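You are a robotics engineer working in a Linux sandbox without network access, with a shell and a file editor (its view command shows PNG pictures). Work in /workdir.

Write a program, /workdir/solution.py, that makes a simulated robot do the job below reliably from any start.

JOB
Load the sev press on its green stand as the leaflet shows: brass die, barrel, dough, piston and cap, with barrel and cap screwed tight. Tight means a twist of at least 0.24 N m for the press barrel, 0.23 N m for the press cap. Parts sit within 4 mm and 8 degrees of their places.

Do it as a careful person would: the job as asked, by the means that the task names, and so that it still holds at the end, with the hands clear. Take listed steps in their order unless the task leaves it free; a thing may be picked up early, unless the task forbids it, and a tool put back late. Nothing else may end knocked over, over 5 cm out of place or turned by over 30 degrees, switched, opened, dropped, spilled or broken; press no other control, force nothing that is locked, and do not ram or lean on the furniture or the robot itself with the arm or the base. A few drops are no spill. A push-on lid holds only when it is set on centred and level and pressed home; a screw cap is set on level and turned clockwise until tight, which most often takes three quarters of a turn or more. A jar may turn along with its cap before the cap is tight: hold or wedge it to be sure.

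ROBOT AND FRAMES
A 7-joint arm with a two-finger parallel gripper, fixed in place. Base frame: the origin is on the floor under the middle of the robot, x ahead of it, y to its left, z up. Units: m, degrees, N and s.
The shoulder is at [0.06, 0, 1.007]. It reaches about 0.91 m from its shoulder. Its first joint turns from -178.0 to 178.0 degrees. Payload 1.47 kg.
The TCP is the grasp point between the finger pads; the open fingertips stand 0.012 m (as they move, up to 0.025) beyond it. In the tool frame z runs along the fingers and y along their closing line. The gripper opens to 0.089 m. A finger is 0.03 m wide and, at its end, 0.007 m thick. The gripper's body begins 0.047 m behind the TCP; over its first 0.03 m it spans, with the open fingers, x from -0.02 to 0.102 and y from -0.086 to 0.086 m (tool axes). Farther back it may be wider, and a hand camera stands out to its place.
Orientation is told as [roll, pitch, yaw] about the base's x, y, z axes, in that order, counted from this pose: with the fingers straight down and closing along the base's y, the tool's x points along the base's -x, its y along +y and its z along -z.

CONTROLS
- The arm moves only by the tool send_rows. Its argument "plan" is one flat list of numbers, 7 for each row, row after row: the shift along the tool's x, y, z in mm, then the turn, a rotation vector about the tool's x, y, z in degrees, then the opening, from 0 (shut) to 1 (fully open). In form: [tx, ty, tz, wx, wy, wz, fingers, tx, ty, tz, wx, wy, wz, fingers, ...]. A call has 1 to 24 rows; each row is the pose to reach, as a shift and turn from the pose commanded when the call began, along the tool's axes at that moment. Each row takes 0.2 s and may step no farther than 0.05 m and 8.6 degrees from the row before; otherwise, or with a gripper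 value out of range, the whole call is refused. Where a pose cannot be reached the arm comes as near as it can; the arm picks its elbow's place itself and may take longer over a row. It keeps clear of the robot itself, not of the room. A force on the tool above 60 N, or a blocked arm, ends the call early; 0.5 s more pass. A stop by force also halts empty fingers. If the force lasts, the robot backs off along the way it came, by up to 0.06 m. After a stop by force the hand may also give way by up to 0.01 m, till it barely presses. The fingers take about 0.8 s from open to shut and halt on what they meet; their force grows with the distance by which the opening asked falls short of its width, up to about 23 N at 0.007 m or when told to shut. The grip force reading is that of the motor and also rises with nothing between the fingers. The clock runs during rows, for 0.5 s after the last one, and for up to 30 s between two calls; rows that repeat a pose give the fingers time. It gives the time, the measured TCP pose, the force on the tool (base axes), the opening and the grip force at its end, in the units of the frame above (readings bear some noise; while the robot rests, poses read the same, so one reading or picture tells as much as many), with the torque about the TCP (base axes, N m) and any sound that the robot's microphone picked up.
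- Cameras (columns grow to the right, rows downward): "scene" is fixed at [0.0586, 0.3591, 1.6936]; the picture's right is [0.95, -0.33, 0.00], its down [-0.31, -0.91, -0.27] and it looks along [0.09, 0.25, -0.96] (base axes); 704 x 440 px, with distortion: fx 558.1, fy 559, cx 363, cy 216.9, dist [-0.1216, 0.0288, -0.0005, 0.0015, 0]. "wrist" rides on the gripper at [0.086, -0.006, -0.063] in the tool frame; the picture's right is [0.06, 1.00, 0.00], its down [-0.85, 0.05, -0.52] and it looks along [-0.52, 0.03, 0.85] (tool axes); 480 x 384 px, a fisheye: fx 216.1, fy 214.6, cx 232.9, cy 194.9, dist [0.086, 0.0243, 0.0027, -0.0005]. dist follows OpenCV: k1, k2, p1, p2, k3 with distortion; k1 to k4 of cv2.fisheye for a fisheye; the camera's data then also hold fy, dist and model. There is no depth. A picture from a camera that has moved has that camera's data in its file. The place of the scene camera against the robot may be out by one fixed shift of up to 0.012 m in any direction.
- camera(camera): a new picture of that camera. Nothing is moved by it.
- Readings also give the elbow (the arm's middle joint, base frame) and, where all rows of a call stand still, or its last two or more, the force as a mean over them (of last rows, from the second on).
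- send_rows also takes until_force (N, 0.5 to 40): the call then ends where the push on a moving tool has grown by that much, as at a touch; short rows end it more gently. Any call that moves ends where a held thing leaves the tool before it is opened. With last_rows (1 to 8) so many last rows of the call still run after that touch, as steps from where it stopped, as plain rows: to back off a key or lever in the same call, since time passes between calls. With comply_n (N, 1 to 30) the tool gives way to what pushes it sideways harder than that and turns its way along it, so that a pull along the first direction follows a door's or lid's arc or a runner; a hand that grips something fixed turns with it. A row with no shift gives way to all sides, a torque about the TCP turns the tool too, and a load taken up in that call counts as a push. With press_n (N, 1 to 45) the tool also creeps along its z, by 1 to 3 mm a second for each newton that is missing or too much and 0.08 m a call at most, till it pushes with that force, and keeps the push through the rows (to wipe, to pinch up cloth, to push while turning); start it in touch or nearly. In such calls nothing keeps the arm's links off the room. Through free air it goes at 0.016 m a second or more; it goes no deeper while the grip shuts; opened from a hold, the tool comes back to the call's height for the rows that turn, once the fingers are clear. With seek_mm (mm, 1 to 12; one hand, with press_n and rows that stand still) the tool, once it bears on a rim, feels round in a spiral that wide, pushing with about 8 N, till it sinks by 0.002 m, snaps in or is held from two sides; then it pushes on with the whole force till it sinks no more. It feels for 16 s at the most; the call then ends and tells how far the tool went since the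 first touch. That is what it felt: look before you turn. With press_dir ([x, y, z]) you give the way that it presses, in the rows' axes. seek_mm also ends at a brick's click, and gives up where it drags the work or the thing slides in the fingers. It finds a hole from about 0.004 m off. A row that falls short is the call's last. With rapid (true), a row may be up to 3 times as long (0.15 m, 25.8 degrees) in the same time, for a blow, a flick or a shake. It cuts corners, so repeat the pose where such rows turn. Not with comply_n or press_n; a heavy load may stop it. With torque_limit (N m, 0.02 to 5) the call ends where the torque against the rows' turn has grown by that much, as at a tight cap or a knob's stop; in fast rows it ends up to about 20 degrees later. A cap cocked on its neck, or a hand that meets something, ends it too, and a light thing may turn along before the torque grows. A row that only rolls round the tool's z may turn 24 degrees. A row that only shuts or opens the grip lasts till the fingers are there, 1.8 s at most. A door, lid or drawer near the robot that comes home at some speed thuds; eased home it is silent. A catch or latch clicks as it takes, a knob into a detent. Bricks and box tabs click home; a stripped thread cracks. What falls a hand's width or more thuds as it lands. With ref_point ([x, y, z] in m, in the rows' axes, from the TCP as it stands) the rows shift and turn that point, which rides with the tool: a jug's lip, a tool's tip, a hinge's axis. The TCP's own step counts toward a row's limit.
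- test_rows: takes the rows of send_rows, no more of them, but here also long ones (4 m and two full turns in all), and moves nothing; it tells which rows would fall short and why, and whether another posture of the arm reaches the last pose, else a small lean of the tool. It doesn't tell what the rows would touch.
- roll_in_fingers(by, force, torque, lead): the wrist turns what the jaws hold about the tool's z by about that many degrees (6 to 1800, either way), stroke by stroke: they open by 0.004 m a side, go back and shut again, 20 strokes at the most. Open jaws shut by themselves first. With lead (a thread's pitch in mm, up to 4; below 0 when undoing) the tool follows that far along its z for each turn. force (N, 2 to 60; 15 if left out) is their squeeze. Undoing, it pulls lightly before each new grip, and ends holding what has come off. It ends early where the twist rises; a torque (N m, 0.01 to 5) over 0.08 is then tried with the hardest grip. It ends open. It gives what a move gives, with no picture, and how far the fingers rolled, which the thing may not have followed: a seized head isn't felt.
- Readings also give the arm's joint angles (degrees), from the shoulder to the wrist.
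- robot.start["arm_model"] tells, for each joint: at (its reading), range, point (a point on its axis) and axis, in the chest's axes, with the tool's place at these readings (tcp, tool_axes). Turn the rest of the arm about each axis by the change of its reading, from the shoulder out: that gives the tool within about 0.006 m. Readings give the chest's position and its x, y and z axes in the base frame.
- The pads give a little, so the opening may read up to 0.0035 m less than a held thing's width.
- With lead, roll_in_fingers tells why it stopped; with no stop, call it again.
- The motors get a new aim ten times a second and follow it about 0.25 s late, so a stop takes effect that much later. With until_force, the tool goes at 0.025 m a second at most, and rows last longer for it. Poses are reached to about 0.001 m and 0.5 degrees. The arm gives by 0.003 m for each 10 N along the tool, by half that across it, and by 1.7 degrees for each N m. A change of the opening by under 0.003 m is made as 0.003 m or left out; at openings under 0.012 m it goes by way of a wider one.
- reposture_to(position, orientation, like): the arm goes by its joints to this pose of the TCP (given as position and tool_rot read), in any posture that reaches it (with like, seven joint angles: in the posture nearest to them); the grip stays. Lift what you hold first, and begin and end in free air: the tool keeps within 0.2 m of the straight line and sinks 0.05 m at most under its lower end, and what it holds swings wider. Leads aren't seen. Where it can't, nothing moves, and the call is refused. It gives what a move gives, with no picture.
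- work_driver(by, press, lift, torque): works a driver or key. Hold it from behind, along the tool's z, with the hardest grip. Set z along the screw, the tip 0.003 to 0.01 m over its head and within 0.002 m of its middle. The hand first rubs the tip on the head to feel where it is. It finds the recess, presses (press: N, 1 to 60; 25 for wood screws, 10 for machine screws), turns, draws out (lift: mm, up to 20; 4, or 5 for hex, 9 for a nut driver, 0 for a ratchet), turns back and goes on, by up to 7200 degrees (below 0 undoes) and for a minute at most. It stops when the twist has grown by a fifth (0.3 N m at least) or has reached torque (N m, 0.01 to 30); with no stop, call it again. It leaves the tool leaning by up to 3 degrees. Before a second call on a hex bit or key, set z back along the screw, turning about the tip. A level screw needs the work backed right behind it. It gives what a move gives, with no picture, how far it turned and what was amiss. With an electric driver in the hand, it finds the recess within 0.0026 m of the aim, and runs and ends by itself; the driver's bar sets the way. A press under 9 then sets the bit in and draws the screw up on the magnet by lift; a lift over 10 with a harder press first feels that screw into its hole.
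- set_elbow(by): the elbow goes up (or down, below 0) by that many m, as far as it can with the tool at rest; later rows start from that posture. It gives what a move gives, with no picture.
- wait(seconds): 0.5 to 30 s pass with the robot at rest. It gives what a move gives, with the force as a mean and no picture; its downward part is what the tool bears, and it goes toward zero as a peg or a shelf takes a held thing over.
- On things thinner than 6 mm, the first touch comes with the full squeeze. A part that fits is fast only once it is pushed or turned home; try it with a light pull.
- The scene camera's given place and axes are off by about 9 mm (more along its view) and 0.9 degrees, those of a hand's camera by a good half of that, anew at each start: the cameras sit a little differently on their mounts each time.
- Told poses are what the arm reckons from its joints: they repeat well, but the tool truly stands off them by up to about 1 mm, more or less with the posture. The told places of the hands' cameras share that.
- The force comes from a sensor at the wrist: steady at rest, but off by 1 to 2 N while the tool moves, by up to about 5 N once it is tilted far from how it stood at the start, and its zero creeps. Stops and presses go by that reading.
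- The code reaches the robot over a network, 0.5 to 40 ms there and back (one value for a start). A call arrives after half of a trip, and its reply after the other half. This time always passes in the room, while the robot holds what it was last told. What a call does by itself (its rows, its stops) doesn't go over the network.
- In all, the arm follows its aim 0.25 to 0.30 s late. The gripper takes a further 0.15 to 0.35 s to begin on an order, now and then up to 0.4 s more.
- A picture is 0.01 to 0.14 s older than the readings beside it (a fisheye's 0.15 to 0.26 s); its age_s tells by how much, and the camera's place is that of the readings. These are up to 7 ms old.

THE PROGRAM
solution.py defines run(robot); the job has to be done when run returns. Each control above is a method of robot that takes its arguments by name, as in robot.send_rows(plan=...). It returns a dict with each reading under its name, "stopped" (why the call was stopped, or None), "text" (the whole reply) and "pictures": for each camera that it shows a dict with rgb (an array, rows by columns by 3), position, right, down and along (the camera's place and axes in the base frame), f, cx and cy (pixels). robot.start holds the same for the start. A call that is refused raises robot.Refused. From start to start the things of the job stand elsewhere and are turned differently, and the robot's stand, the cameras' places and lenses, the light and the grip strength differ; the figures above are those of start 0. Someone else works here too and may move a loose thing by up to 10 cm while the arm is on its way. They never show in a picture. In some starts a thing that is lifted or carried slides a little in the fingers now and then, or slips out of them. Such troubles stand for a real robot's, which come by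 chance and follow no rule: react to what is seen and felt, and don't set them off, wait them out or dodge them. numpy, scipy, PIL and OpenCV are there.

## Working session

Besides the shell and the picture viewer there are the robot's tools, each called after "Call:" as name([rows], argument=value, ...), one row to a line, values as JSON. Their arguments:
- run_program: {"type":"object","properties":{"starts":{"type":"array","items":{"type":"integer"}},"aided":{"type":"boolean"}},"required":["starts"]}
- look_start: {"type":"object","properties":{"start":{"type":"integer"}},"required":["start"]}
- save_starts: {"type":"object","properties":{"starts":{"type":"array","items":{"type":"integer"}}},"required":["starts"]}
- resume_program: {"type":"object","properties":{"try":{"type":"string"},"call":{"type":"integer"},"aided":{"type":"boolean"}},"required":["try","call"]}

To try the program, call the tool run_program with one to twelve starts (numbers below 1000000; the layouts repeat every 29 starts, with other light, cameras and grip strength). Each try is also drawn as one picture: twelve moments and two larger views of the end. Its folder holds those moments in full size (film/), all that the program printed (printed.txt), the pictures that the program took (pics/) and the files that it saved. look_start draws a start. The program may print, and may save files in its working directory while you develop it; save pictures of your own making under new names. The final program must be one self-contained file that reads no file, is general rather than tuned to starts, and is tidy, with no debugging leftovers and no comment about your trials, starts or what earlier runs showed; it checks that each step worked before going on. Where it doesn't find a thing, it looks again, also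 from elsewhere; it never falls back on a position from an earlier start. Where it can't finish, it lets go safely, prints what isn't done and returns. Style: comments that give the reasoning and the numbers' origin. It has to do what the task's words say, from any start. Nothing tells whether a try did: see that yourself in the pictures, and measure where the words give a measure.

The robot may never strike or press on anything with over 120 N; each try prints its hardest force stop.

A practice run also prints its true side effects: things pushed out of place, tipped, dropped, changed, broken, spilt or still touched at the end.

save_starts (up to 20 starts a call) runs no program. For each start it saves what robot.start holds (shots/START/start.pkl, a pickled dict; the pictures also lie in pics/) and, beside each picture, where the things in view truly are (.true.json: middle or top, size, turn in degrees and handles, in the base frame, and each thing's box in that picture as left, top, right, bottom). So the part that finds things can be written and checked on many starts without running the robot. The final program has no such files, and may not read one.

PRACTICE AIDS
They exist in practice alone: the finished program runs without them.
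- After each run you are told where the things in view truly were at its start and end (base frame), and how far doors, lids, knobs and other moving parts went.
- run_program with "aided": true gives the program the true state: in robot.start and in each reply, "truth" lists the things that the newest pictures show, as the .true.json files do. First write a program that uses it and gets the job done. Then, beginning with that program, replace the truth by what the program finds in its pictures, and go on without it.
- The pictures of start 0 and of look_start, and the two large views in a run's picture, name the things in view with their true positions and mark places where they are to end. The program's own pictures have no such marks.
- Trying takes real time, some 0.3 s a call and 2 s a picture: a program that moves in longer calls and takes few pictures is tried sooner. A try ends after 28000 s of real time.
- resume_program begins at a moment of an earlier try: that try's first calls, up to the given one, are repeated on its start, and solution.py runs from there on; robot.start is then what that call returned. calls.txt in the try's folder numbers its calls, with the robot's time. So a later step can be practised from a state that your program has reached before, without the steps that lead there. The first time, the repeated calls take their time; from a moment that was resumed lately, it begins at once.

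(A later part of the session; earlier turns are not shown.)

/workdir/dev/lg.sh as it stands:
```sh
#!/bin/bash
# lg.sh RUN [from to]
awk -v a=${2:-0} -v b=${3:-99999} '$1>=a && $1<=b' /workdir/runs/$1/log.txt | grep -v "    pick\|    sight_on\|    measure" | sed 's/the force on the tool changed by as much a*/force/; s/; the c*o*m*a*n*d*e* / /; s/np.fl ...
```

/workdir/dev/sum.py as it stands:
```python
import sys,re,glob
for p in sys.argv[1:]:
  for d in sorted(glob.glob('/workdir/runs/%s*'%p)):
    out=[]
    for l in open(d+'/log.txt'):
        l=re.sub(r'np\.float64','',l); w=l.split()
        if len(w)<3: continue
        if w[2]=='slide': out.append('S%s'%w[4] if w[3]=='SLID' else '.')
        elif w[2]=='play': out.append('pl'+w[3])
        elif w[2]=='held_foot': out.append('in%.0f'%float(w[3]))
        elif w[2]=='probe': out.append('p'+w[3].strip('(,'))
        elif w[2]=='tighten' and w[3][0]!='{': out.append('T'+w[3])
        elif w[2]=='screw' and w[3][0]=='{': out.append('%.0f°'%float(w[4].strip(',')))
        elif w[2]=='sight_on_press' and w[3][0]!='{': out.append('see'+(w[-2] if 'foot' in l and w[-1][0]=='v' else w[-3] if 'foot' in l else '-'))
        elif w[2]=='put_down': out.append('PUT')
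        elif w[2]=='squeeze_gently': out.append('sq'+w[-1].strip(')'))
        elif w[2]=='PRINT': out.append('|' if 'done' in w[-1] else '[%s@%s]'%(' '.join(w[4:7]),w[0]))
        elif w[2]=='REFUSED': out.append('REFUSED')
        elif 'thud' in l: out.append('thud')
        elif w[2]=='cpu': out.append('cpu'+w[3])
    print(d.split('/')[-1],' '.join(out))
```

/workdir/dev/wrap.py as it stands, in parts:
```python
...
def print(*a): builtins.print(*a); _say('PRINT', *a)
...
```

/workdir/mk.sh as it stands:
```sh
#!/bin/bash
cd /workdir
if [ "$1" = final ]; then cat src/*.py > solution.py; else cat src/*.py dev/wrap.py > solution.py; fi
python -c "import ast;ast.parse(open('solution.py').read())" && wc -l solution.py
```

View /workdir/pics/a.png

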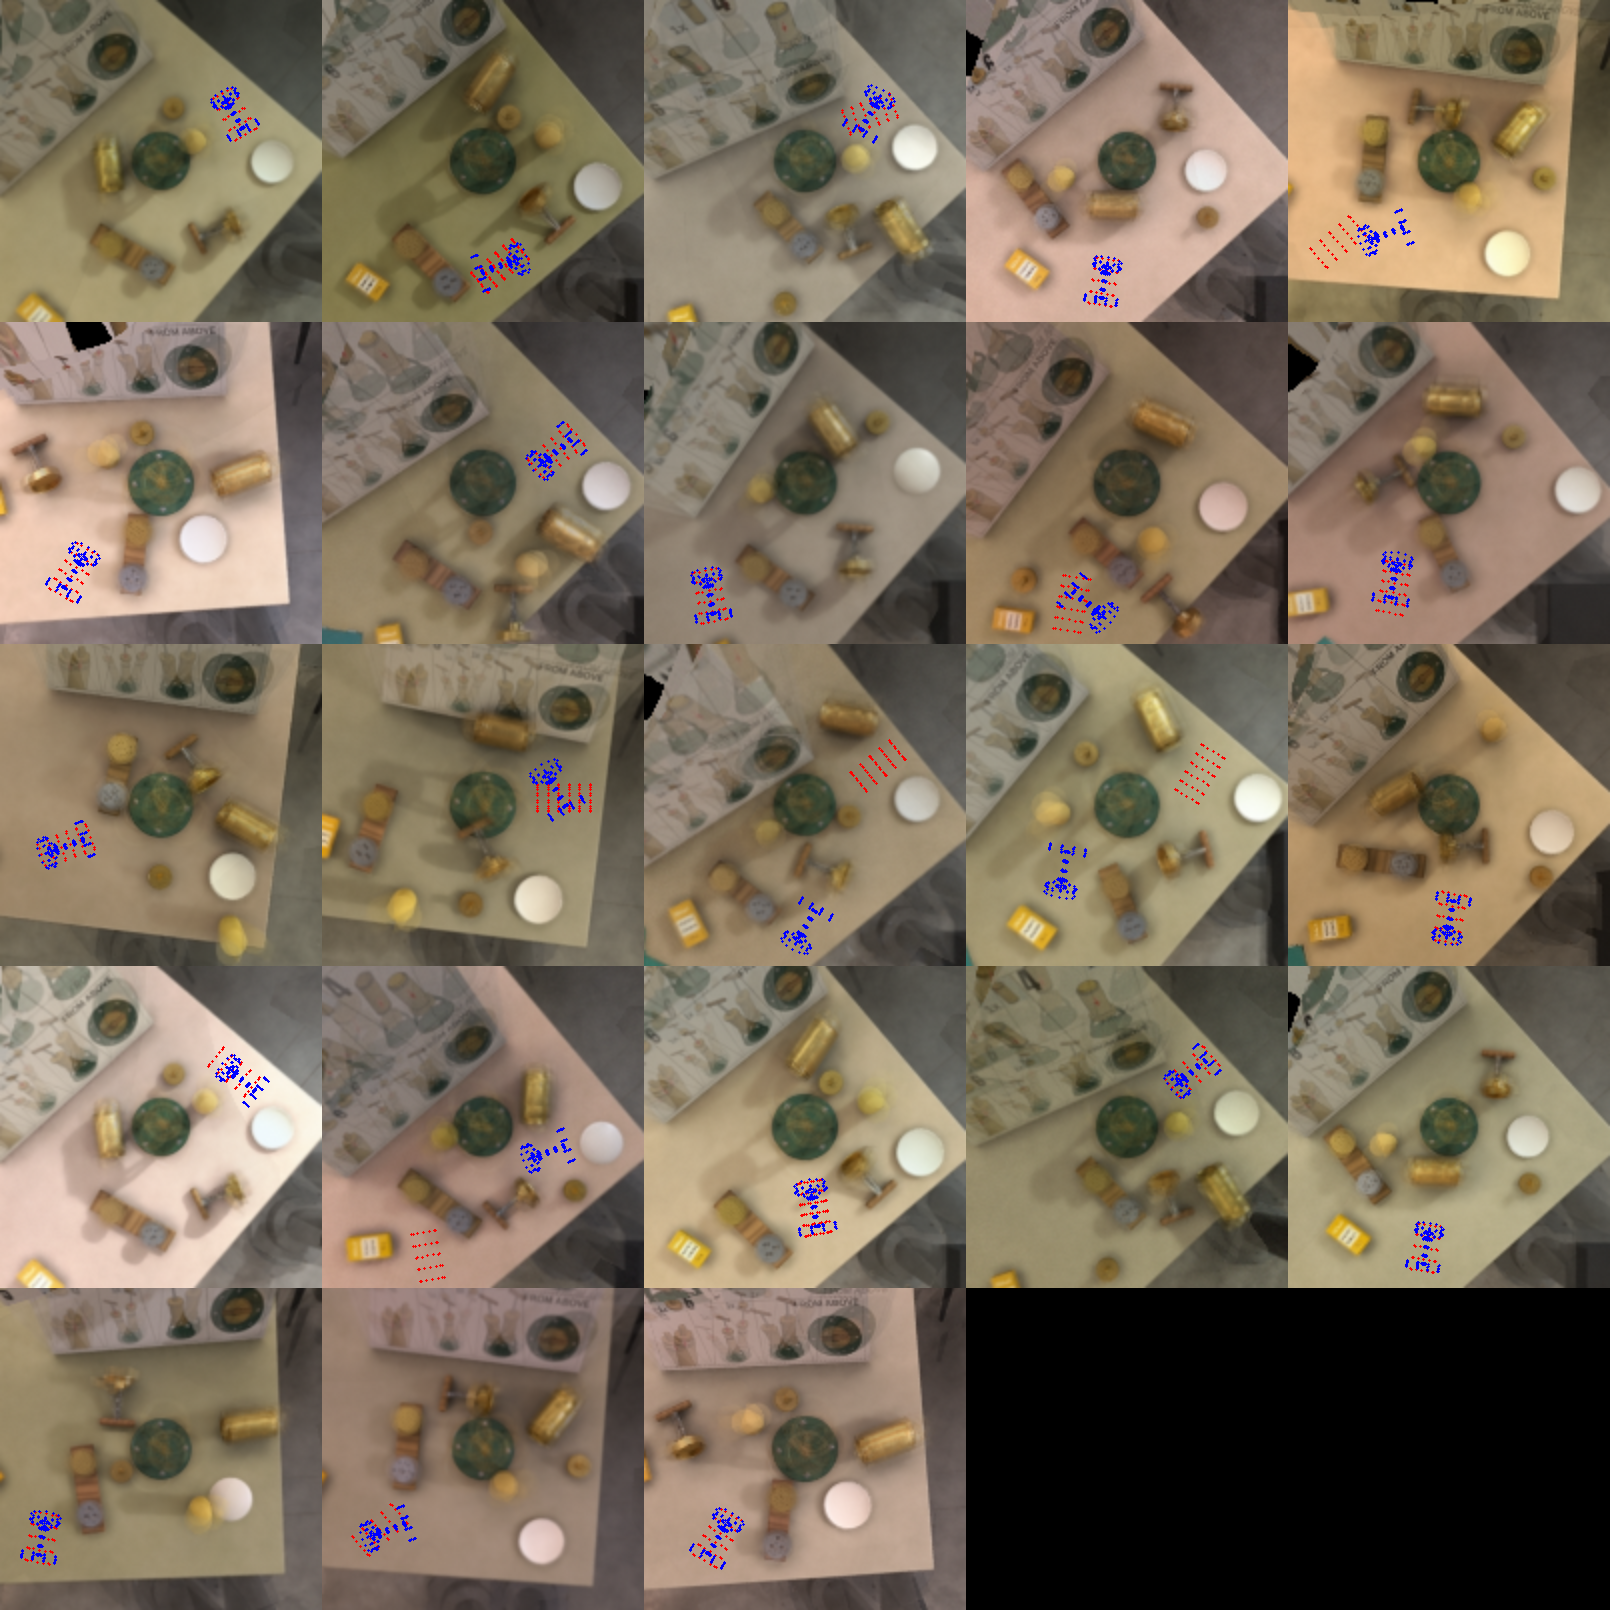

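```bash
cd /workdir && ./mk.sh && awk 'length>110{print FILENAME": "FNR}' src/*.py; grep -n "DBG\|spots" src/*.py
```

```text
1876 solution.py
src/00_head.py:3:Seeing. The scene camera only spots the green stand. Everything else is measured with the
src/50_search.py:160:        spots = self.grid[::4, ::4][within[::4, ::4]]
src/50_search.py:164:            skins = spots[:, None] + part.skin()
src/50_search.py:168:            cost = (5 * np.abs(flat(spots - SHOULDER) - 0.55) + 60 * (AMPLE - margin)
src/50_search.py:169:                    + 0.5 * np.abs(unit(spots - SHOULDER) @ part.axis))
src/50_search.py:170:            found += [(part.moved(spots[i]), cost[i]) for i in np.flatnonzero(margin > 0.013)]
```

Call:
run_program(starts=[67,96,125,98,99,93,77,78,79,80], aided=true)

```text
start 67: the program ran to its end; ended at 694 s after 383 calls; force stops 0; side effects: none; picture: runs/041_start67/film.png
truly, at the start (base frame, m): brass sev die middle [0.088, 0.711, 0.759], turned -112.0 degrees; gram flour dough middle [0.303, 0.528, 0.768], turned -124.0 degrees; press piston middle [0.36, 0.591, 0.751], turned -143.0 degrees; press barrel middle [0.242, 0.716, 0.761], turned 7.0 degrees; press cap middle [0.119, 0.507, 0.754], turned -155.0 degrees; dough saucer middle [0.253, 0.397, 0.74], turned 88.0 degrees
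truly, at the end (base frame, m): press barrel middle [0.256, 0.617, 0.853], turned -116.0 degrees; press cap middle [0.256, 0.617, 0.935], turned 129.0 degrees; dough saucer middle [0.253, 0.397, 0.74], turned 88.0 degrees; steel gathiya die middle [0.046, 0.632, 0.759], turned 60.0 degrees
truly, parts that move: teal mailer right inner wall turns from 90 (shut) to 0 (open) degrees: 0 at the start, 0 to 0 on the way, 0 at the end; teal mailer right front ear turns from 90 (shut) to 0 (open) degrees: -0 at the start, -0 to -0 on the way, -0 at the end; teal mailer right wall top turns from 90 (shut) to 0 (open) degrees: 0 at the start, 0 to 0 on the way, 0 at the end; teal mailer right outer wall turns from 90 (shut) to 0 (open) degrees: -0 at the start, -0 to -0 on the way, -0 at the end
die: done
barrel: it needs another hold to go in
barrel: done
dough: done
piston: done
cap: done

start 96: the program ran to its end; ended at 705 s after 396 calls; force stops 0; side effects: none; picture: runs/041_start96/film.png
truly, at the start (base frame, m): brass sev die middle [0.089, 0.711, 0.759], turned -112.0 degrees; gram flour dough middle [0.294, 0.547, 0.768], turned -140.0 degrees; press piston middle [0.36, 0.591, 0.751], turned -143.0 degrees; press barrel middle [0.242, 0.715, 0.761], turned 7.0 degrees; press cap middle [0.119, 0.507, 0.754], turned -154.0 degrees; steel gathiya die middle [0.046, 0.632, 0.759], turned 60.0 degrees; dough saucer middle [0.253, 0.396, 0.74], turned 88.0 degrees
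truly, at the end (base frame, m): press barrel middle [0.256, 0.617, 0.853], turned -117.0 degrees; press cap middle [0.256, 0.617, 0.935], turned 124.0 degrees; dough saucer middle [0.253, 0.396, 0.74], turned 88.0 degrees; steel gathiya die middle [0.046, 0.632, 0.759], turned 60.0 degrees
truly, parts that move: teal mailer right inner wall turns from 90 (shut) to 0 (open) degrees: 0 at the start, 0 to 0 on the way, 0 at the end; teal mailer right wall top turns from 90 (shut) to 0 (open) degrees: 0 at the start, 0 to 0 on the way, 0 at the end; teal mailer right outer wall turns from 90 (shut) to 0 (open) degrees: -0 at the start, -0 to -0 on the way, -0 at the end; teal mailer right front ear turns from 90 (shut) to 0 (open) degrees: -0 at the start, -0 to -0 on the way, -0 at the end
die: done
barrel: it needs another hold to go in
barrel: done
dough: done
piston: done
cap: done

start 125: the program ran to its end; ended at 685 s after 379 calls; force stops 0; side effects: none; picture: runs/041_start125/film.png
truly, at the start (base frame, m): brass sev die middle [0.089, 0.711, 0.759], turned -112.0 degrees; gram flour dough middle [0.303, 0.528, 0.768], turned -124.0 degrees; press piston middle [0.36, 0.591, 0.751], turned -143.0 degrees; press barrel middle [0.242, 0.715, 0.761], turned 7.0 degrees; press cap middle [0.117, 0.512, 0.754], turned -154.0 degrees; steel gathiya die middle [0.046, 0.632, 0.759], turned 60.0 degrees; die rest middle [0.07, 0.673, 0.747], turned -30.0 degrees
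truly, at the end (base frame, m): press barrel middle [0.256, 0.617, 0.853], turned -121.0 degrees; press cap middle [0.256, 0.617, 0.935], turned 115.0 degrees; dough saucer middle [0.253, 0.396, 0.74], turned 88.0 degrees; steel gathiya die middle [0.046, 0.632, 0.759], turned 60.0 degrees
truly, parts that move: teal mailer right inner wall turns from 90 (shut) to 0 (open) degrees: 0 at the start, 0 to 0 on the way, 0 at the end; teal mailer right wall top turns from 90 (shut) to 0 (open) degrees: 0 at the start, 0 to 0 on the way, 0 at the end; teal mailer right outer wall turns from 90 (shut) to 0 (open) degrees: -0 at the start, -0 to -0 on the way, -0 at the end; teal mailer right front ear turns from 90 (shut) to 0 (open) degrees: -0 at the start, -0 to -0 on the way, -0 at the end
die: done
barrel: it needs another hold to go in
barrel: done
dough: done
piston: done
cap: done

start 98: the program ran to its end; ended at 667 s after 387 calls; force stops 0; side effects: none; picture: runs/041_start98/film.png
truly, at the start (base frame, m): brass sev die middle [0.244, 0.665, 0.762], turned 55.0 degrees; gram flour dough middle [0.457, 0.397, 0.775], turned -44.0 degrees; press piston middle [0.497, 0.473, 0.756], turned -89.0 degrees; press barrel middle [0.56, 0.511, 0.767], turned -34.0 degrees; press cap middle [0.309, 0.405, 0.759], turned -47.0 degrees; dough saucer middle [0.36, 0.298, 0.744], turned -12.0 degrees; steel gathiya die middle [0.172, 0.594, 0.762], turned 45.0 degrees; die rest middle [0.206, 0.628, 0.75], turned -45.0 degrees
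truly, at the end (base frame, m): press barrel middle [0.41, 0.525, 0.872], turned 143.0 degrees; press cap middle [0.41, 0.525, 0.963], turned -129.0 degrees; dough saucer middle [0.36, 0.298, 0.744], turned -12.0 degrees; steel gathiya die middle [0.172, 0.594, 0.762], turned 45.0 degrees
truly, parts that move: teal mailer right inner wall turns from 90 (shut) to 0 (open) degrees: 0 at the start, 0 to 0 on the way, 0 at the end; teal mailer right front ear turns from 90 (shut) to 0 (open) degrees: -0 at the start, -0 to -0 on the way, -0 at the end; teal mailer right wall top turns from 90 (shut) to 0 (open) degrees: 0 at the start, 0 to 0 on the way, 0 at the end; teal mailer right outer wall turns from 90 (shut) to 0 (open) degrees: -0 at the start, -0 to -0 on the way, -0 at the end; teal mailer front wall turns from 90 (shut) to 0 (open) degrees: 0 at the start, 0 to 0 on the way, 0 at the end; teal mailer right back ear turns from 90 (shut) to 0 (open) degrees: 0 at the start, 0 to 0 on the way, 0 at the end
die: done
barrel: done
dough: the fingers missed it
dough: done
piston: done
cap: done

start 99: the program ran to its end; ended at 674 s after 372 calls; force stops 0; side effects: none; picture: runs/041_start99/film.png
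truly, at the start (base frame, m): brass sev die middle [0.216, 0.681, 0.775], turned -140.0 degrees; gram flour dough middle [0.329, 0.523, 0.787], turned 6.0 degrees; press piston middle [0.037, 0.661, 0.77], turned 34.0 degrees; press barrel middle [0.192, 0.443, 0.78], turned 32.0 degrees; press cap middle [0.178, 0.538, 0.773], turned -69.0 degrees; steel gathiya die middle [0.156, 0.624, 0.775], turned 43.0 degrees; die rest middle [0.188, 0.654, 0.764], turned -47.0 degrees; dough saucer middle [0.346, 0.405, 0.758], turned 91.0 degrees
truly, at the end (base frame, m): press barrel middle [0.319, 0.622, 0.878], turned -30.0 degrees; press cap middle [0.319, 0.622, 0.965], turned -112.0 degrees; dough saucer middle [0.346, 0.405, 0.758], turned 91.0 degrees; steel gathiya die middle [0.156, 0.624, 0.775], turned 43.0 degrees; die rest middle [0.188, 0.654, 0.764], turned -47.0 degrees
truly, parts that move: teal mailer right lid wing turns from 90 (shut) to 0 (open) degrees: 0 at the start, 0 to 0 on the way, 0 at the end; teal mailer tuck flap turns from 90 (shut) to 0 (open) degrees: -0 at the start, -0 to -0 on the way, -0 at the end; teal mailer right back ear turns from 90 (shut) to 0 (open) degrees: 0 at the start, 0 to 0 on the way, 0 at the end; teal mailer lid turns from 90 (shut) to 0 (open) degrees: -0 at the start, -0 to -0 on the way, -0 at the end; teal mailer right inner wall turns from 90 (shut) to 0 (open) degrees: 0 at the start, 0 to 0 on the way, 0 at the end; teal mailer right wall top turns from 90 (shut) to 0 (open) degrees: 0 at the start, 0 to 0 on the way, 0 at the end; teal mailer right outer wall turns from 90 (shut) to 0 (open) degrees: -0 at the start, -0 to -0 on the way, -0 at the end
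die: done
barrel: done
dough: done
piston: done
cap: done

start 93: the program ran to its end; ended at 678 s after 389 calls; force stops 0; side effects: none; picture: runs/041_start93/film.png
truly, at the start (base frame, m): brass sev die middle [0.289, 0.705, 0.776], turned 65.0 degrees; gram flour dough middle [0.387, 0.617, 0.788], turned 165.0 degrees; press piston middle [0.411, 0.462, 0.768], turned -55.0 degrees; press barrel middle [0.598, 0.465, 0.779], turned 79.0 degrees; press cap middle [0.311, 0.52, 0.771], turned 159.0 degrees; steel gathiya die middle [0.232, 0.636, 0.776], turned 52.0 degrees
truly, at the end (base frame, m): press barrel middle [0.434, 0.55, 0.877], turned -34.0 degrees; press cap middle [0.434, 0.55, 0.963], turned -108.0 degrees; dough saucer middle [0.445, 0.328, 0.757], turned 77.0 degrees; steel gathiya die middle [0.232, 0.636, 0.776], turned 52.0 degrees
truly, parts that move: teal mailer right lid wing turns from 90 (shut) to 0 (open) degrees: 0 at the start, 0 to 0 on the way, 0 at the end; teal mailer tuck flap turns from 90 (shut) to 0 (open) degrees: -0 at the start, -0 to -0 on the way, -0 at the end; teal mailer lid turns from 90 (shut) to 0 (open) degrees: -0 at the start, -0 to -0 on the way, -0 at the end; teal mailer right back ear turns from 90 (shut) to 0 (open) degrees: 0 at the start, 0 to 0 on the way, 0 at the end; teal mailer back wall turns from 90 (shut) to 0 (open) degrees: -0 at the start, -0 to -0 on the way, -0 at the end; teal mailer right inner wall turns from 90 (shut) to 0 (open) degrees: 0 at the start, 0 to 0 on the way, 0 at the end; teal mailer right wall top turns from 90 (shut) to 0 (open) degrees: 0 at the start, 0 to 0 on the way, 0 at the end
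die: done
barrel: done
dough: done
piston: done
cap: it slipped out of the fingers
cap: done

start 77: the program ran to its end; ended at 686 s after 399 calls; force stops 0; side effects: none; picture: runs/041_start77/film.png
truly, at the start (base frame, m): brass sev die middle [0.123, 0.672, 0.761], turned 33.0 degrees; gram flour dough middle [0.299, 0.704, 0.772], turned -19.0 degrees; press piston middle [0.351, 0.551, 0.756], turned -83.0 degrees; press barrel middle [0.1, 0.399, 0.765], turned -85.0 degrees; press cap middle [0.081, 0.52, 0.758], turned 126.0 degrees; dough saucer middle [0.264, 0.397, 0.745], turned 56.0 degrees; steel gathiya die middle [0.039, 0.632, 0.761], turned 24.0 degrees
truly, at the end (base frame, m): press barrel middle [0.261, 0.556, 0.858], turned -12.0 degrees; press cap middle [0.261, 0.556, 0.939], turned 145.0 degrees; dough saucer middle [0.264, 0.397, 0.745], turned 56.0 degrees; steel gathiya die middle [0.039, 0.632, 0.761], turned 24.0 degrees
truly, parts that move: teal mailer right inner wall turns from 90 (shut) to 0 (open) degrees: 0 at the start, 0 to 0 on the way, 0 at the end; teal mailer right wall top turns from 90 (shut) to 0 (open) degrees: 0 at the start, 0 to 0 on the way, 0 at the end; teal mailer right back ear turns from 90 (shut) to 0 (open) degrees: 0 at the start, 0 to 0 on the way, 0 at the end; teal mailer right outer wall turns from 90 (shut) to 0 (open) degrees: -0 at the start, -0 to -0 on the way, -0 at the end; teal mailer right lid wing turns from 90 (shut) to 0 (open) degrees: 0 at the start, 0 to 0 on the way, 0 at the end; teal mailer right front ear turns from 90 (shut) to 0 (open) degrees: -0 at the start, -0 to -0 on the way, -0 at the end
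die: done
barrel: done
dough: the fingers missed it
dough: done
piston: done
cap: done

start 78: the program ran to its end; ended at 902 s after 525 calls; force stops 0; side effects: none; picture: runs/041_start78/film.png
truly, at the start (base frame, m): brass sev die middle [0.671, 0.337, 0.775], turned -132.0 degrees; gram flour dough middle [0.512, 0.078, 0.784], turned 139.0 degrees; press piston middle [0.698, 0.163, 0.768], turned 22.0 degrees; press barrel middle [0.628, -0.03, 0.778], turned -137.0 degrees; press cap middle [0.386, 0.206, 0.77], turned -25.0 degrees; dough saucer middle [0.385, -0.042, 0.756], turned 57.0 degrees
truly, at the end (base frame, m): press barrel middle [0.583, 0.116, 0.872], turned -116.0 degrees; press cap middle [0.583, 0.116, 0.955], turned 144.0 degrees; dough saucer middle [0.386, -0.039, 0.756], turned 48.0 degrees; steel gathiya die middle [0.589, 0.286, 0.775], turned 34.0 degrees; die rest middle [0.629, 0.313, 0.763], turned -56.0 degrees
truly, parts that move: teal mailer right inner wall turns from 90 (shut) to 0 (open) degrees: 0 at the start, 0 to 0 on the way, 0 at the end; teal mailer right outer wall turns from 90 (shut) to 0 (open) degrees: -0 at the start, -0 to -0 on the way, -0 at the end; teal mailer right front ear turns from 90 (shut) to 0 (open) degrees: -0 at the start, -0 to -0 on the way, -0 at the end; teal mailer right lid wing turns from 90 (shut) to 0 (open) degrees: 0 at the start, 0 to 0 on the way, 0 at the end; teal mailer right wall top turns from 90 (shut) to 0 (open) degrees: 0 at the start, 0 to 0 on the way, 0 at the end; teal mailer right back ear turns from 90 (shut) to 0 (open) degrees: 0 at the start, 0 to 0 on the way, 0 at the end; teal mailer front wall turns from 90 (shut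) to 0 (open) degrees: 0 at the start, 0 to 0 on the way, 0 at the end
die: done
barrel: it needs another hold to go in
barrel: done
dough: done
piston: it slipped out of the fingers
piston: done
cap: it slipped out of the fingers
cap: it slipped out of the fingers
cap: done

start 79: the program ran to its end; ended at 659 s after 381 calls; force stops 0; side effects: none; picture: runs/041_start79/film.png
truly, at the start (base frame, m): brass sev die middle [0.097, 0.607, 0.775], turned 42.0 degrees; gram flour dough middle [0.336, 0.366, 0.784], turned 66.0 degrees; press piston middle [0.285, 0.463, 0.767], turned -151.0 degrees; press barrel middle [0.419, 0.503, 0.777], turned 50.0 degrees; press cap middle [0.091, 0.484, 0.77], turned -58.0 degrees; steel gathiya die middle [0.027, 0.556, 0.775], turned 37.0 degrees; die rest middle [0.063, 0.584, 0.763], turned -53.0 degrees; dough saucer middle [0.208, 0.413, 0.756], turned 63.0 degrees; peanut chikki bar middle [-0.015, 0.771, 0.761], turned -91.0 degrees
truly, at the end (base frame, m): press barrel middle [0.238, 0.567, 0.871], turned -156.0 degrees; press cap middle [0.238, 0.567, 0.954], turned 13.0 degrees; dough saucer middle [0.208, 0.413, 0.756], turned 63.0 degrees; steel gathiya die middle [0.027, 0.556, 0.775], turned 37.0 degrees; die rest middle [0.063, 0.584, 0.763], turned -53.0 degrees
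truly, parts that move: teal mailer right inner wall turns from 90 (shut) to 0 (open) degrees: 0 at the start, 0 to 0 on the way, 0 at the end; teal mailer right wall top turns from 90 (shut) to 0 (open) degrees: 0 at the start, 0 to 0 on the way, 0 at the end; teal mailer right outer wall turns from 90 (shut) to 0 (open) degrees: -0 at the start, -0 to -0 on the way, -0 at the end; teal mailer right back ear turns from 90 (shut) to 0 (open) degrees: 0 at the start, 0 to 0 on the way, 0 at the end; teal mailer right front ear turns from 90 (shut) to 0 (open) degrees: -0 at the start, -0 to -0 on the way, -0 at the end; teal mailer right lid wing turns from 90 (shut) to 0 (open) degrees: 0 at the start, 0 to 0 on the way, 0 at the end
die: done
barrel: it has been moved
barrel: done
dough: done
piston: done
cap: done

start 80: the program ran to its end; ended at 697 s after 397 calls; force stops 0; side effects: none; picture: runs/041_start80/film.png
truly, at the start (base frame, m): brass sev die middle [0.521, 0.288, 0.764], turned 4.0 degrees; gram flour dough middle [0.546, 0.225, 0.774], turned -41.0 degrees; press piston middle [0.51, -0.032, 0.756], turned -91.0 degrees; press barrel middle [0.597, 0.051, 0.767], turned -169.0 degrees; press cap middle [0.414, 0.115, 0.759], turned -9.0 degrees; dough saucer middle [0.383, -0.047, 0.745], turned 52.0 degrees
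truly, at the end (base frame, m): press barrel middle [0.552, 0.134, 0.865], turned -117.0 degrees; press cap middle [0.552, 0.134, 0.952], turned -59.0 degrees; steel gathiya die middle [0.426, 0.312, 0.764], turned -16.0 degrees; die rest middle [0.472, 0.299, 0.751], turned -106.0 degrees; dough saucer middle [0.383, -0.047, 0.745], turned 52.0 degrees; leaflet middle [0.787, 0.192, 0.873], turned -91.0 degrees
truly, parts that move: teal mailer right inner wall turns from 90 (shut) to 0 (open) degrees: 0 at the start, 0 to 0 on the way, 0 at the end; teal mailer right front ear turns from 90 (shut) to 0 (open) degrees: -0 at the start, -0 to -0 on the way, -0 at the end; teal mailer right wall top turns from 90 (shut) to 0 (open) degrees: 0 at the start, 0 to 0 on the way, 0 at the end; teal mailer right outer wall turns from 90 (shut) to 0 (open) degrees: -0 at the start, -0 to -0 on the way, -0 at the end; teal mailer right back ear turns from 90 (shut) to 0 (open) degrees: 0 at the start, 0 to 0 on the way, 0 at the end
die: done
barrel: it has been moved
barrel: done
dough: done
piston: done
cap: done
```

```bash
cd /workdir && for s in 98 77; do echo == $s; dev/lg.sh 041_start$s | sed -n '/barrel: done/,/dough: done/p'; done; python dev/sum.py 041; grep -h squeeze_gently runs/0[34]*/log.txt | sed 's/np.float64//g' | awk '{print $4,$5,$6,$7}' | tr -d '(),' | awk '{printf "%.3f/%s ", $3/$1, $4}'
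```

```text
== 98
160 281 PRINT barrel: done
167 290 locate dough [0.458 0.397 0.774] tilt 0 err [ 1.4 0.2 -0.5]/0 sup 0.84 v23 
167 290 choose_grip cost 0.00 slant 0 lean 0 cam -0.00 open 0.058 
178 311 squeeze_gently ((0.0451), (0.0383338407766681), 0.0387, 0.1) 
180 317 PRINT dough: the fingers missed it
202 334 take_stock steel die [0.172 0.593 0.761] 1; piston [0.497 0.473 0.757] 2; cap [0.309 0.404 0.759] 107; dough [0.465 0.322 0.776] 1 bare 2684 (
208 348 locate dough [0.465 0.323 0.775] tilt 0 err [ 0.9 -0.2 -0.3]/0 sup 0.82 v33 (8s)
208 348 choose_grip cost 0.00 slant 0 lean 0 cam 0.00 open 0.058 
216 364 squeeze_gently ((0.0451), (0.039235813500824994), 0.04, 3.3) 
220 369 pick w 0.0400 2.8 v35 0.62 0.63 (9s)
223 374 slide same dough [0.409 0.525 0.983] tilt 0 err [ 0.5 -0.4 0.4]/0 w 0.0400 3.6 v36 0.61 
241 401 held_foot 127.2 
243 406 set_in {'along': 0, 'across': 0}
250 419 stop row 12: force [0.4102, 0.5247, 0.913] F [-0.6, -0.6, 0.9] Tz 0.01 w 0.0 22.2 
251 421 stop row 5: force [0.4102, 0.5249, 0.9121] F [-0.7, -0.5, 0.8] Tz 0.0 w 0.0 23.1 
255 428 probe (138.9, 133.5) 
255 428 PRINT dough: done
== 77
168 297 PRINT barrel: done
175 306 locate dough [0.298 0.706 0.771] tilt 0 err [-0.9 2.1 -0.7]/0 sup 0.88 v24 
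175 306 choose_grip cost 0.17 slant 10 lean 10 cam 0.17 open 0.053 
184 323 squeeze_gently ((0.0399), (0.03391710638846446), 0.034, 0.1) 
188 331 PRINT dough: the fingers missed it
211 354 take_stock steel die [0.038 0.634 0.76 ] 1; piston [0.351 0.554 0.756] 2; cap [0.081 0.522 0.757] 107; dough [0.278 0.753 0.772] 1 bare 4431 (
217 368 locate dough [0.277 0.752 0.773] tilt 0 err [-0.9 1.9 1.2]/0 sup 0.82 v34 (8s)
217 368 choose_grip cost 0.33 slant 20 lean 20 cam 0.34 open 0.053 
224 382 squeeze_gently ((0.0399), (0.03471515595054598), 0.0364, 3.1) 
227 385 pick w 0.0364 3.1 v36 0.61 0.66 (8s)
230 390 slide same dough [0.26 0.556 0.959] tilt 0 err [-0.9 1.1 1.2]/0 w 0.0364 2.9 v37 0.63 
245 412 held_foot 133.3 
247 417 set_in {'along': 0, 'across': 0}
255 431 stop row 13: force [0.2609, 0.5575, 0.8977] F [0.2, -0.8, 0.7] Tz -0.01 w 0.0 22.4 
256 432 stop row 3: force [0.2609, 0.5576, 0.8974] F [0.2, -0.7, 0.8] Tz -0.01 w 0.0 21.1 
259 438 probe (139.8, 133.5) 
259 438 PRINT dough: done
041_start125 p83.9 . in86 p73.5 | [it needs another@90] PUT S4.8 . in81 pl0.1 see81.0 p180.0 T0.71 793° p173.6 | sq3.8 . in128 p139.4 | . in160 p169.4 | . in169 pl1.8 see168.7 T0.51 784° see161.8 | cpu36
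041_start67 p81.5 . in87 p73.8 | [it needs another@93] PUT . in81 pl0.0 see80.7 p180.7 T0.5 800° p174.0 | sq3.7 S2.4 . in130 p139.4 | . in159 p169.9 | . in170 pl0.1 see169.8 T0.45 770° see164.1 | cpu34
041_start77 p79.9 . in84 p74.5 | S3.8 . in81 pl0.1 see81.4 p180.1 T0.44 724° p174.0 | sq0.1 [the fingers missed@188] sq3.1 . in133 p139.8 | . in161 p170.7 | S1.6 . in173 pl9.8 . in168 pl0.1 see169.5 T0.41 692° see162.6 | cpu44
041_start78 p79.2 . in84 p73.9 | S2.7 . in75 [it needs another@107] PUT S6.6 . in79 pl0.0 see80.3 p178.8 T0.44 614° p173.8 | sq2.8 S2.9 . in129 p139.2 | thud [it slipped out@283] pNone . in160 p169.8 | thud [it slipped out@366] see- thud [it slipped out@407] see- . in167 pl-0.0 see168.1 T0.42 580° see163.5 | cpu96
041_start79 p81.5 . in84 p74.0 | [it has been@88] . in80 pl0.1 see79.2 p179.1 T0.44 595° p174.1 | sq3.2 . in129 p139.8 | . in160 p170.8 | . in168 pl0.1 see168.6 T0.58 572° see162.8 | cpu42
041_start80 p82.4 . in84 p73.7 | [it has been@87] . in74 . in80 pl0.1 see78.3 p180.0 T0.54 779° p173.7 | sq2.7 . in128 p139.2 | S1.9 . in158 p170.2 | S3.8 . in167 pl-0.0 see167.7 T0.4 756° see162.0 | cpu47
041_start93 p80.5 S4.3 . in84 p73.7 | . in80 pl0.0 see78.6 p179.8 T0.7 667° p174.3 | sq3.3 . in129 p139.8 | . in160 p170.8 | [it slipped out@267] see- S2.7 . in169 pl0.1 see167.9 T0.42 644° see163.0 | cpu62
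041_start96 p81.8 . in87 p74.0 | [it needs another@91] PUT . in81 pl0.1 see80.2 p180.7 T0.43 792° p174.1 | sq6.4 S1.6 . in129 p139.8 | . in160 p170.8 | S2.0 . in170 pl1.2 see171.9 T0.49 770° see162.3 | cpu37
041_start98 p82.1 . in84 p73.8 | . in81 pl0.1 see80.5 p179.7 T0.79 718° p173.7 | sq0.1 [the fingers missed@180] sq3.3 . in127 p138.9 | . in159 p170.2 | S2.1 . in171 pl2.7 see168.8 T0.39 695° see162.7 | cpu42
041_start99 p80.5 . in84 p74.0 | . in75 . in81 pl0.0 see79.0 p179.9 T0.5 706° p174.2 | sq3.4 . in129 p140.2 | . in162 p170.1 | . in169 pl0.1 see169.2 T0.38 682° see163.8 | cpu33
0.899/3.1 0.899/3.6 0.889/2.1 0.880/2.0 0.869/3.1 0.878/2.0 0.879/4.2 0.902/3.1 0.889/3.0 0.904/4.0 0.904/4.3 0.894/3.7 0.900/2.2 0.904/3.6 0.880/3.4 0.901/3.6 0.906/3.6 0.896/3.6 0.899/3.6 0.903/3.6 0.892/4.1 0.912/3.0 0.841/0.0 0.905/2.2 0.902/3.5 0.918/3.4 0.901/3.2 0.900/2.9 0.894/3.9 0.894/3.5 0.844/0.1 0.899/2.6 0.902/3.6 0.910/3.1 0.898/3.0 0.888/4.4 0.894/2.9 0.901/3.1 0.904/3.9 0.912/3.4 0.882/2.3 0.900/3.7 0.906/3.3 0.901/3.5 0.897/2.8 0.913/3.1 0.899/2.8 0.913/3.0 0.902/4.2 0.890/3.8 0.887/3.7 0.852/0.1 0.912/3.1 0.897/2.8 0.914/3.2 0.906/2.7 0.906/3.3 0.850/6.4 0.858/0.1 0.887/3.3 0.906/3.4 
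```

```bash
cd /workdir && dev/lg.sh 041_start96 | sed -n '/barrel: done/,/dough: done/p'; n=$(grep squeeze_gently runs/041_start96/log.txt | awk '{print $1}'); sed -n "$((n-6)),$((n+6))p" runs/041_start96/calls.txt | cut -c1-300; grep -h squeeze_gently runs/0[234]*/log.txt | sed 's/np.float64//g' | awk '{print $4,$5,$6,$7}' | tr -d '(),' | awk '$2/$1<0.86{printf "%.4f %.3f %.3f/%s\n", $1, $2/$1, $3/$1, $4}'
```

```text
199 364 PRINT barrel: done
206 372 locate dough [0.294 0.548 0.768] tilt 0 err [0.3 0.6 0.2]/0 sup 0.78 v27 
206 372 choose_grip cost 0.28 slant 0 lean 0 cam -0.00 open 0.053 
215 390 squeeze_gently ((0.0399), (0.03472048062556042), 0.0339, 6.4) 
222 398 pick w 0.0339 6.0 v29 0.58 0.60 
225 402 slide SLID 1.6 dough [0.256 0.617 0.956] tilt 1 err [-0.2 1.4 1.3]/0 w 0.0339 6.3 v30 0.64 
228 404 slide same dough [0.255 0.617 0.956] tilt 0 err [-0.5 1.1 1.3]/1 w 0.0339 5.6 v31 0.61 
245 429 held_foot 129.2 
247 434 set_in {'along': 0, 'across': 0}
256 450 stop row 15: force [0.256, 0.6176, 0.8932] F [-0.1, 0.2, 0.6] Tz 0.01 w 0.0 22.3 
257 451 stop row 1: force [0.256, 0.6176, 0.8935] F [-0.1, 0.3, 0.1] Tz 0.01 w 0.0 21.9 
259 456 probe (139.8, 133.5) 
259 456 PRINT dough: done
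209 378.0 s camera
210 380.2 s send_rows
211 384.6 s send_rows
212 385.8 s send_rows
213 386.9 s send_rows
214 388.1 s send_rows
215 389.8 s send_rows
216 389.9 s camera
217 392.4 s send_rows
218 393.6 s send_rows
219 394.8 s send_rows
220 395.9 s send_rows
221 397.1 s send_rows
0.0410 0.851 0.851/0.0
0.0432 0.849 0.859/2.2
0.0414 0.850 0.838/0.1
0.0400 0.850 0.838/0.0
0.0442 0.849 0.869/2.6
0.0446 0.850 0.879/4.2
0.0402 0.850 0.841/0.0
0.0435 0.850 0.844/0.1
0.0399 0.850 0.852/0.1
0.0451 0.850 0.858/0.1
```

```bash
cd /workdir && cat > solution.py <<'E'
import numpy as np
def run(robot):
    O=0.0888; rng=np.random.default_rng(0)
    def g(w,n=3): return robot.send_rows(plan=[0,0,0,0,0,0,min(w/O,1)]*n)['grip_width']
    for name,frm,n in (('18mm x3',0.0183,3),('18mm x1',0.0183,1),('8mm x3',0.008,3),('45mm x3',0.045,3)):
        e=[]
        for i in range(90):
            w=0.034+0.006*rng.random(); g(w+frm); r=g(w,n)
            e.append(1000*(r-w))
        e=np.sort(e); print(name,'low',e[:6].round(1),'median',np.median(e).round(2),'high',e[-4:].round(1))
E
```

```text
(no output)
```

Call:
run_program(starts=[96,67], aided=true)

```text
start 96: the program ran to its end; ended at 1173 s after 720 calls; force stops 0; side effects: none; picture: runs/042_start96/film.png
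truly, at the start (base frame, m): brass sev die middle [0.089, 0.711, 0.759], turned -112.0 degrees; gram flour dough middle [0.294, 0.547, 0.768], turned -140.0 degrees; press piston middle [0.36, 0.591, 0.751], turned -143.0 degrees; press barrel middle [0.242, 0.715, 0.761], turned 7.0 degrees; press cap middle [0.119, 0.507, 0.754], turned -154.0 degrees; steel gathiya die middle [0.046, 0.632, 0.759], turned 60.0 degrees; dough saucer middle [0.253, 0.396, 0.74], turned 88.0 degrees
truly, at the end (base frame, m): brass sev die middle [0.089, 0.711, 0.759], turned -112.0 degrees; gram flour dough middle [0.294, 0.547, 0.768], turned -140.0 degrees; press piston middle [0.36, 0.591, 0.751], turned -143.0 degrees; press barrel middle [0.242, 0.715, 0.761], turned 7.0 degrees; press cap middle [0.119, 0.507, 0.754], turned -154.0 degrees; steel gathiya die middle [0.046, 0.632, 0.759], turned 60.0 degrees; dough saucer middle [0.253, 0.396, 0.74], turned 88.0 degrees
18mm x3 low [-0.6 -0.6 -0.6 -0.6 -0.6 -0.5] median -0.02 high [0.5 0.5 0.6 0.6]
18mm x1 low [-0.6 -0.6 -0.6 -0.6 -0.6 -0.5] median 0.03 high [0.6 0.6 0.7 0.7]
8mm x3 low [-0.6 -0.5 -0.5 -0.5 -0.4 -0.4] median 0.05 high [0.6 0.6 0.7 0.7]
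45mm x3 low [-0.7 -0.6 -0.6 -0.5 -0.5 -0.5] median -0.02 high [0.7 0.7 0.8 0.8]

start 67: the program ran to its end; ended at 1175 s after 720 calls; force stops 0; side effects: none; picture: runs/042_start67/film.png
truly, at the start (base frame, m): brass sev die middle [0.088, 0.711, 0.759], turned -112.0 degrees; gram flour dough middle [0.303, 0.528, 0.768], turned -124.0 degrees; press piston middle [0.36, 0.591, 0.751], turned -143.0 degrees; press barrel middle [0.242, 0.716, 0.761], turned 7.0 degrees; press cap middle [0.119, 0.507, 0.754], turned -155.0 degrees; dough saucer middle [0.253, 0.397, 0.74], turned 88.0 degrees
truly, at the end (base frame, m): brass sev die middle [0.088, 0.711, 0.759], turned -112.0 degrees; gram flour dough middle [0.303, 0.528, 0.768], turned -124.0 degrees; press piston middle [0.36, 0.591, 0.751], turned -143.0 degrees; press barrel middle [0.242, 0.716, 0.761], turned 7.0 degrees; press cap middle [0.119, 0.507, 0.754], turned -155.0 degrees; dough saucer middle [0.253, 0.397, 0.74], turned 88.0 degrees
18mm x3 low [-0.6 -0.6 -0.5 -0.5 -0.5 -0.5] median -0.02 high [0.5 0.5 0.5 0.6]
18mm x1 low [-0.6 -0.5 -0.5 -0.5 -0.5 -0.4] median 0.07 high [0.6 0.6 0.6 0.6]
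8mm x3 low [-0.5 -0.4 -0.4 -0.4 -0.4 -0.4] median 0.07 high [0.6 0.6 0.6 0.6]
45mm x3 low [-0.7 -0.6 -0.4 -0.4 -0.4 -0.4] median 0.02 high [0.5 0.5 0.6 0.6]
```

```bash
cd /workdir && grep squeeze_gently runs/029_start38/log.txt runs/022_start9/log.txt; cat > solution.py <<'E'
import numpy as np
def run(robot):
    O=0.0888
    def g(w,n=3):
        r=robot.send_rows(plan=[0,0,0,0,0,0,min(w/O,1)]*n); print(round(w,4),r['t'],r['grip_width'],r['gripper_force'],r['wrist_force'],r['position'],r['stopped']); return r
    print(robot.start['text'][:600])
    print(g(0.03472)['text'][:800])
    for i in range(6):
        g(0.0529); g(0.03472)
E
```

```text
runs/029_start38/log.txt:215  391 squeeze_gently (np.float64(0.0399), np.float64(0.034723548301988094), 0.0367, 3.2) 
runs/022_start9/log.txt:199  363 squeeze_gently (np.float64(0.04), np.float64(0.0347714244572389), 0.0363, 3.3) 
```

Call:
resume_program(try="041_start96", call=214, aided=true)

```text
start 96: the program ran to its end; ended at 411 s after 13 calls; force stops 0; side effects: sev dough is still touched; picture: runs/043_start96/film.png
truly, at the start (base frame, m): brass sev die middle [0.089, 0.711, 0.759], turned -112.0 degrees; gram flour dough middle [0.294, 0.547, 0.768], turned -140.0 degrees; press piston middle [0.36, 0.591, 0.751], turned -143.0 degrees; press barrel middle [0.242, 0.715, 0.761], turned 7.0 degrees; press cap middle [0.119, 0.507, 0.754], turned -154.0 degrees; steel gathiya die middle [0.046, 0.632, 0.759], turned 60.0 degrees; dough saucer middle [0.253, 0.396, 0.74], turned 88.0 degrees
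truly, at the end (base frame, m): gram flour dough middle [0.294, 0.548, 0.768], turned -144.0 degrees; press piston middle [0.36, 0.591, 0.751], turned -143.0 degrees; press barrel middle [0.256, 0.617, 0.853], turned -113.0 degrees; press cap middle [0.119, 0.507, 0.754], turned -154.0 degrees; dough saucer middle [0.253, 0.396, 0.74], turned 88.0 degrees; die rest middle [0.07, 0.673, 0.747], turned -30.0 degrees; steel gathiya die middle [0.046, 0.632, 0.759], turned 60.0 degrees; leaflet middle [0.394, 0.849, 0.869], turned -48.0 degrees
truly, parts that move: teal mailer right inner wall turns from 90 (shut) to 0 (open) degrees: 0 at the start, 0 to 0 on the way, 0 at the end; teal mailer right wall top turns from 90 (shut) to 0 (open) degrees: 0 at the start, 0 to 0 on the way, 0 at the end; teal mailer right outer wall turns from 90 (shut) to 0 (open) degrees: -0 at the start, -0 to -0 on the way, -0 at the end
t: 388.1
position: [0.2946, 0.5482, 0.8058]
tool_rot: [0.3, 0.2, -93.1]
wrist_force: [-0.2, 0.1, -0.2]
mean force: [-0.3, 0.32, -0.19]
torque: [-0.02, -0.02, 0.01]
grip_width: 0.0528
gripper_force: 0.1
joint angles: [51.4, 36.1, 18.6, 96.1, -14.5, 49.8, -11.0]
elbow: [0.1801, 0.177, 1.2139]
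joints allow a turn about the tool's z of: [220.0, -180.0]
chest position: [0.0001, -0.0, 1.0071]
chest axes: [[1.0, 0.0, 0.0], [0.0, 1.0, 0.0], [0.0, 0.0, 1.0]]
0.0347 389.8 0.0339 6.1 [0.2, 1.4, 2.2] [0.2947, 0.5487, 0.807] None
t: 389.8
position: [0.2947, 0.5487, 0.807]
tool_rot: [0.4, 0.3, -93.0]
wrist_force: [0.2, 1.4, 2.2]
mean force: [-0.24, 0.58, 0.85]
torque: [-0.04, -0.07, 0.02]
grip_width: 0.0339
gripper_force: 6.1
joint angles: [51.4, 36.1, 18.6, 96.0, -14.5, 49.9, -11.0]
elbow: [0.18, 0.1768, 1.2149]
joints allow a turn about the tool's z of: [220.0, -180.0]
chest position: [0.0001, -0.0, 1.0071]
chest axes: [[1.0, 0.0, 0.0], [0.0, 1.0, 0.0], [0.0, 0.0, 1.0]]
0.0529 391.6 0.0528 0.1 [-0.4, 0.0, -0.1] [0.2942, 0.5487, 0.8065] None
0.0347 393.5 0.0375 0.0 [-0.4, 0.2, -0.2] [0.2942, 0.5477, 0.8061] stopped in row 3: the held thing left the tool; the commanded pose is now the measured one
0.0529 395.3 0.0528 0.0 [-0.3, -0.2, 0.0] [0.2942, 0.5476, 0.8061] None
0.0347 397.3 0.0387 0.1 [-0.3, 0.4, 0.2] [0.2946, 0.5476, 0.8061] stopped in row 3: the held thing left the tool; the commanded pose is now the measured one
0.0529 399.1 0.0528 0.0 [-0.1, 0.3, -0.1] [0.2944, 0.5476, 0.8059] None
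0.0347 400.6 0.0345 2.3 [0.2, 1.1, 1.2] [0.2945, 0.5478, 0.8065] None
0.0529 402.2 0.0531 0.0 [-0.2, 0.2, -0.3] [0.2944, 0.5475, 0.8061] None
0.0347 403.9 0.0351 1.9 [0.2, 0.7, 1.0] [0.2945, 0.5477, 0.8066] None
0.0529 405.7 0.0528 0.1 [-0.3, 0.1, -0.2] [0.2944, 0.5474, 0.8063] None
0.0347 407.5 0.0345 2.8 [-0.2, 0.6, 0.9] [0.2943, 0.5477, 0.8067] None
0.0529 409.0 0.0531 0.0 [0.0, 0.1, -0.2] [0.2946, 0.5477, 0.8059] None
0.0347 411.4 0.0357 1.4 [-0.3, 0.1, -1.0] [0.2944, 0.5469, 0.8053] stopped in row 3: the held thing left the tool; the commanded pose is now the measured one
```

```bash
cd /workdir && cat > solution.py <<'E'
import numpy as np
def run(robot):
    O=0.0888
    def g(w,n=3):
        r=robot.send_rows(plan=[0,0,0,0,0,0,min(w/O,1)]*n); print(round(w,4),r['t'],r['grip_width'],r['gripper_force'],r['stopped']); return r
    g(0.0305); g(0.0305); g(0.0305,10); g(0.07)
E
```

```text
(no output)
```

Call:
resume_program(try="041_start96", call=214, aided=true)

```text
start 96: the program ran to its end; ended at 396 s after 4 calls; force stops 0; side effects: none; picture: runs/044_start96/film.png
truly, at the start (base frame, m): brass sev die middle [0.089, 0.711, 0.759], turned -112.0 degrees; gram flour dough middle [0.294, 0.547, 0.768], turned -140.0 degrees; press piston middle [0.36, 0.591, 0.751], turned -143.0 degrees; press barrel middle [0.242, 0.715, 0.761], turned 7.0 degrees; press cap middle [0.119, 0.507, 0.754], turned -154.0 degrees; steel gathiya die middle [0.046, 0.632, 0.759], turned 60.0 degrees; dough saucer middle [0.253, 0.396, 0.74], turned 88.0 degrees
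truly, at the end (base frame, m): gram flour dough middle [0.295, 0.547, 0.768], turned -141.0 degrees; press piston middle [0.36, 0.591, 0.751], turned -143.0 degrees; press barrel middle [0.256, 0.617, 0.853], turned -113.0 degrees; press cap middle [0.119, 0.507, 0.754], turned -154.0 degrees; dough saucer middle [0.253, 0.396, 0.74], turned 88.0 degrees; die rest middle [0.07, 0.673, 0.747], turned -30.0 degrees; steel gathiya die middle [0.046, 0.632, 0.759], turned 60.0 degrees; leaflet middle [0.394, 0.849, 0.869], turned -48.0 degrees
0.0305 390.4 0.0327 8.3 None
0.0305 391.6 0.0327 8.3 None
0.0305 394.1 0.0327 8.8 None
0.07 395.9 0.0705 0.0 None
```

```bash
cd /workdir && sed -i 's/g(0.0305); g(0.0305); g(0.0305,10); g(0.07)/g(0); g(0,10); g(0.07); g(0.07,10)/' solution.py
```

```text
(no output)
```

Call:
resume_program(try="041_start96", call=214, aided=true)

```text
start 96: the program ran to its end; ended at 398 s after 4 calls; force stops 0; side effects: sev dough broken; picture: runs/045_start96/film.png
truly, at the start (base frame, m): brass sev die middle [0.089, 0.711, 0.759], turned -112.0 degrees; gram flour dough middle [0.294, 0.547, 0.768], turned -140.0 degrees; press piston middle [0.36, 0.591, 0.751], turned -143.0 degrees; press barrel middle [0.242, 0.715, 0.761], turned 7.0 degrees; press cap middle [0.119, 0.507, 0.754], turned -154.0 degrees; steel gathiya die middle [0.046, 0.632, 0.759], turned 60.0 degrees; dough saucer middle [0.253, 0.396, 0.74], turned 88.0 degrees
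truly, at the end (base frame, m): gram flour dough middle [0.295, 0.547, 0.768], turned -140.0 degrees; press piston middle [0.36, 0.591, 0.751], turned -143.0 degrees; press barrel middle [0.256, 0.617, 0.853], turned -113.0 degrees; press cap middle [0.119, 0.507, 0.754], turned -154.0 degrees; dough saucer middle [0.253, 0.396, 0.74], turned 88.0 degrees; die rest middle [0.07, 0.673, 0.747], turned -30.0 degrees; steel gathiya die middle [0.046, 0.632, 0.759], turned 60.0 degrees; leaflet middle [0.394, 0.849, 0.869], turned -48.0 degrees
0 390.4 0.0252 24.4 None
0 392.9 0.0213 23.7 None
0.07 395.3 0.0705 0.0 None
0.07 397.9 0.0705 0.0 None
```

```bash
cd /workdir && ./mk.sh final && python -m pyflakes solution.py 2>&1 | head; grep -nE "open\(|pickle|truth|start [0-9]|trial|debug" solution.py | head
```

```text
1770 solution.py
python3.13: No module named pyflakes
```

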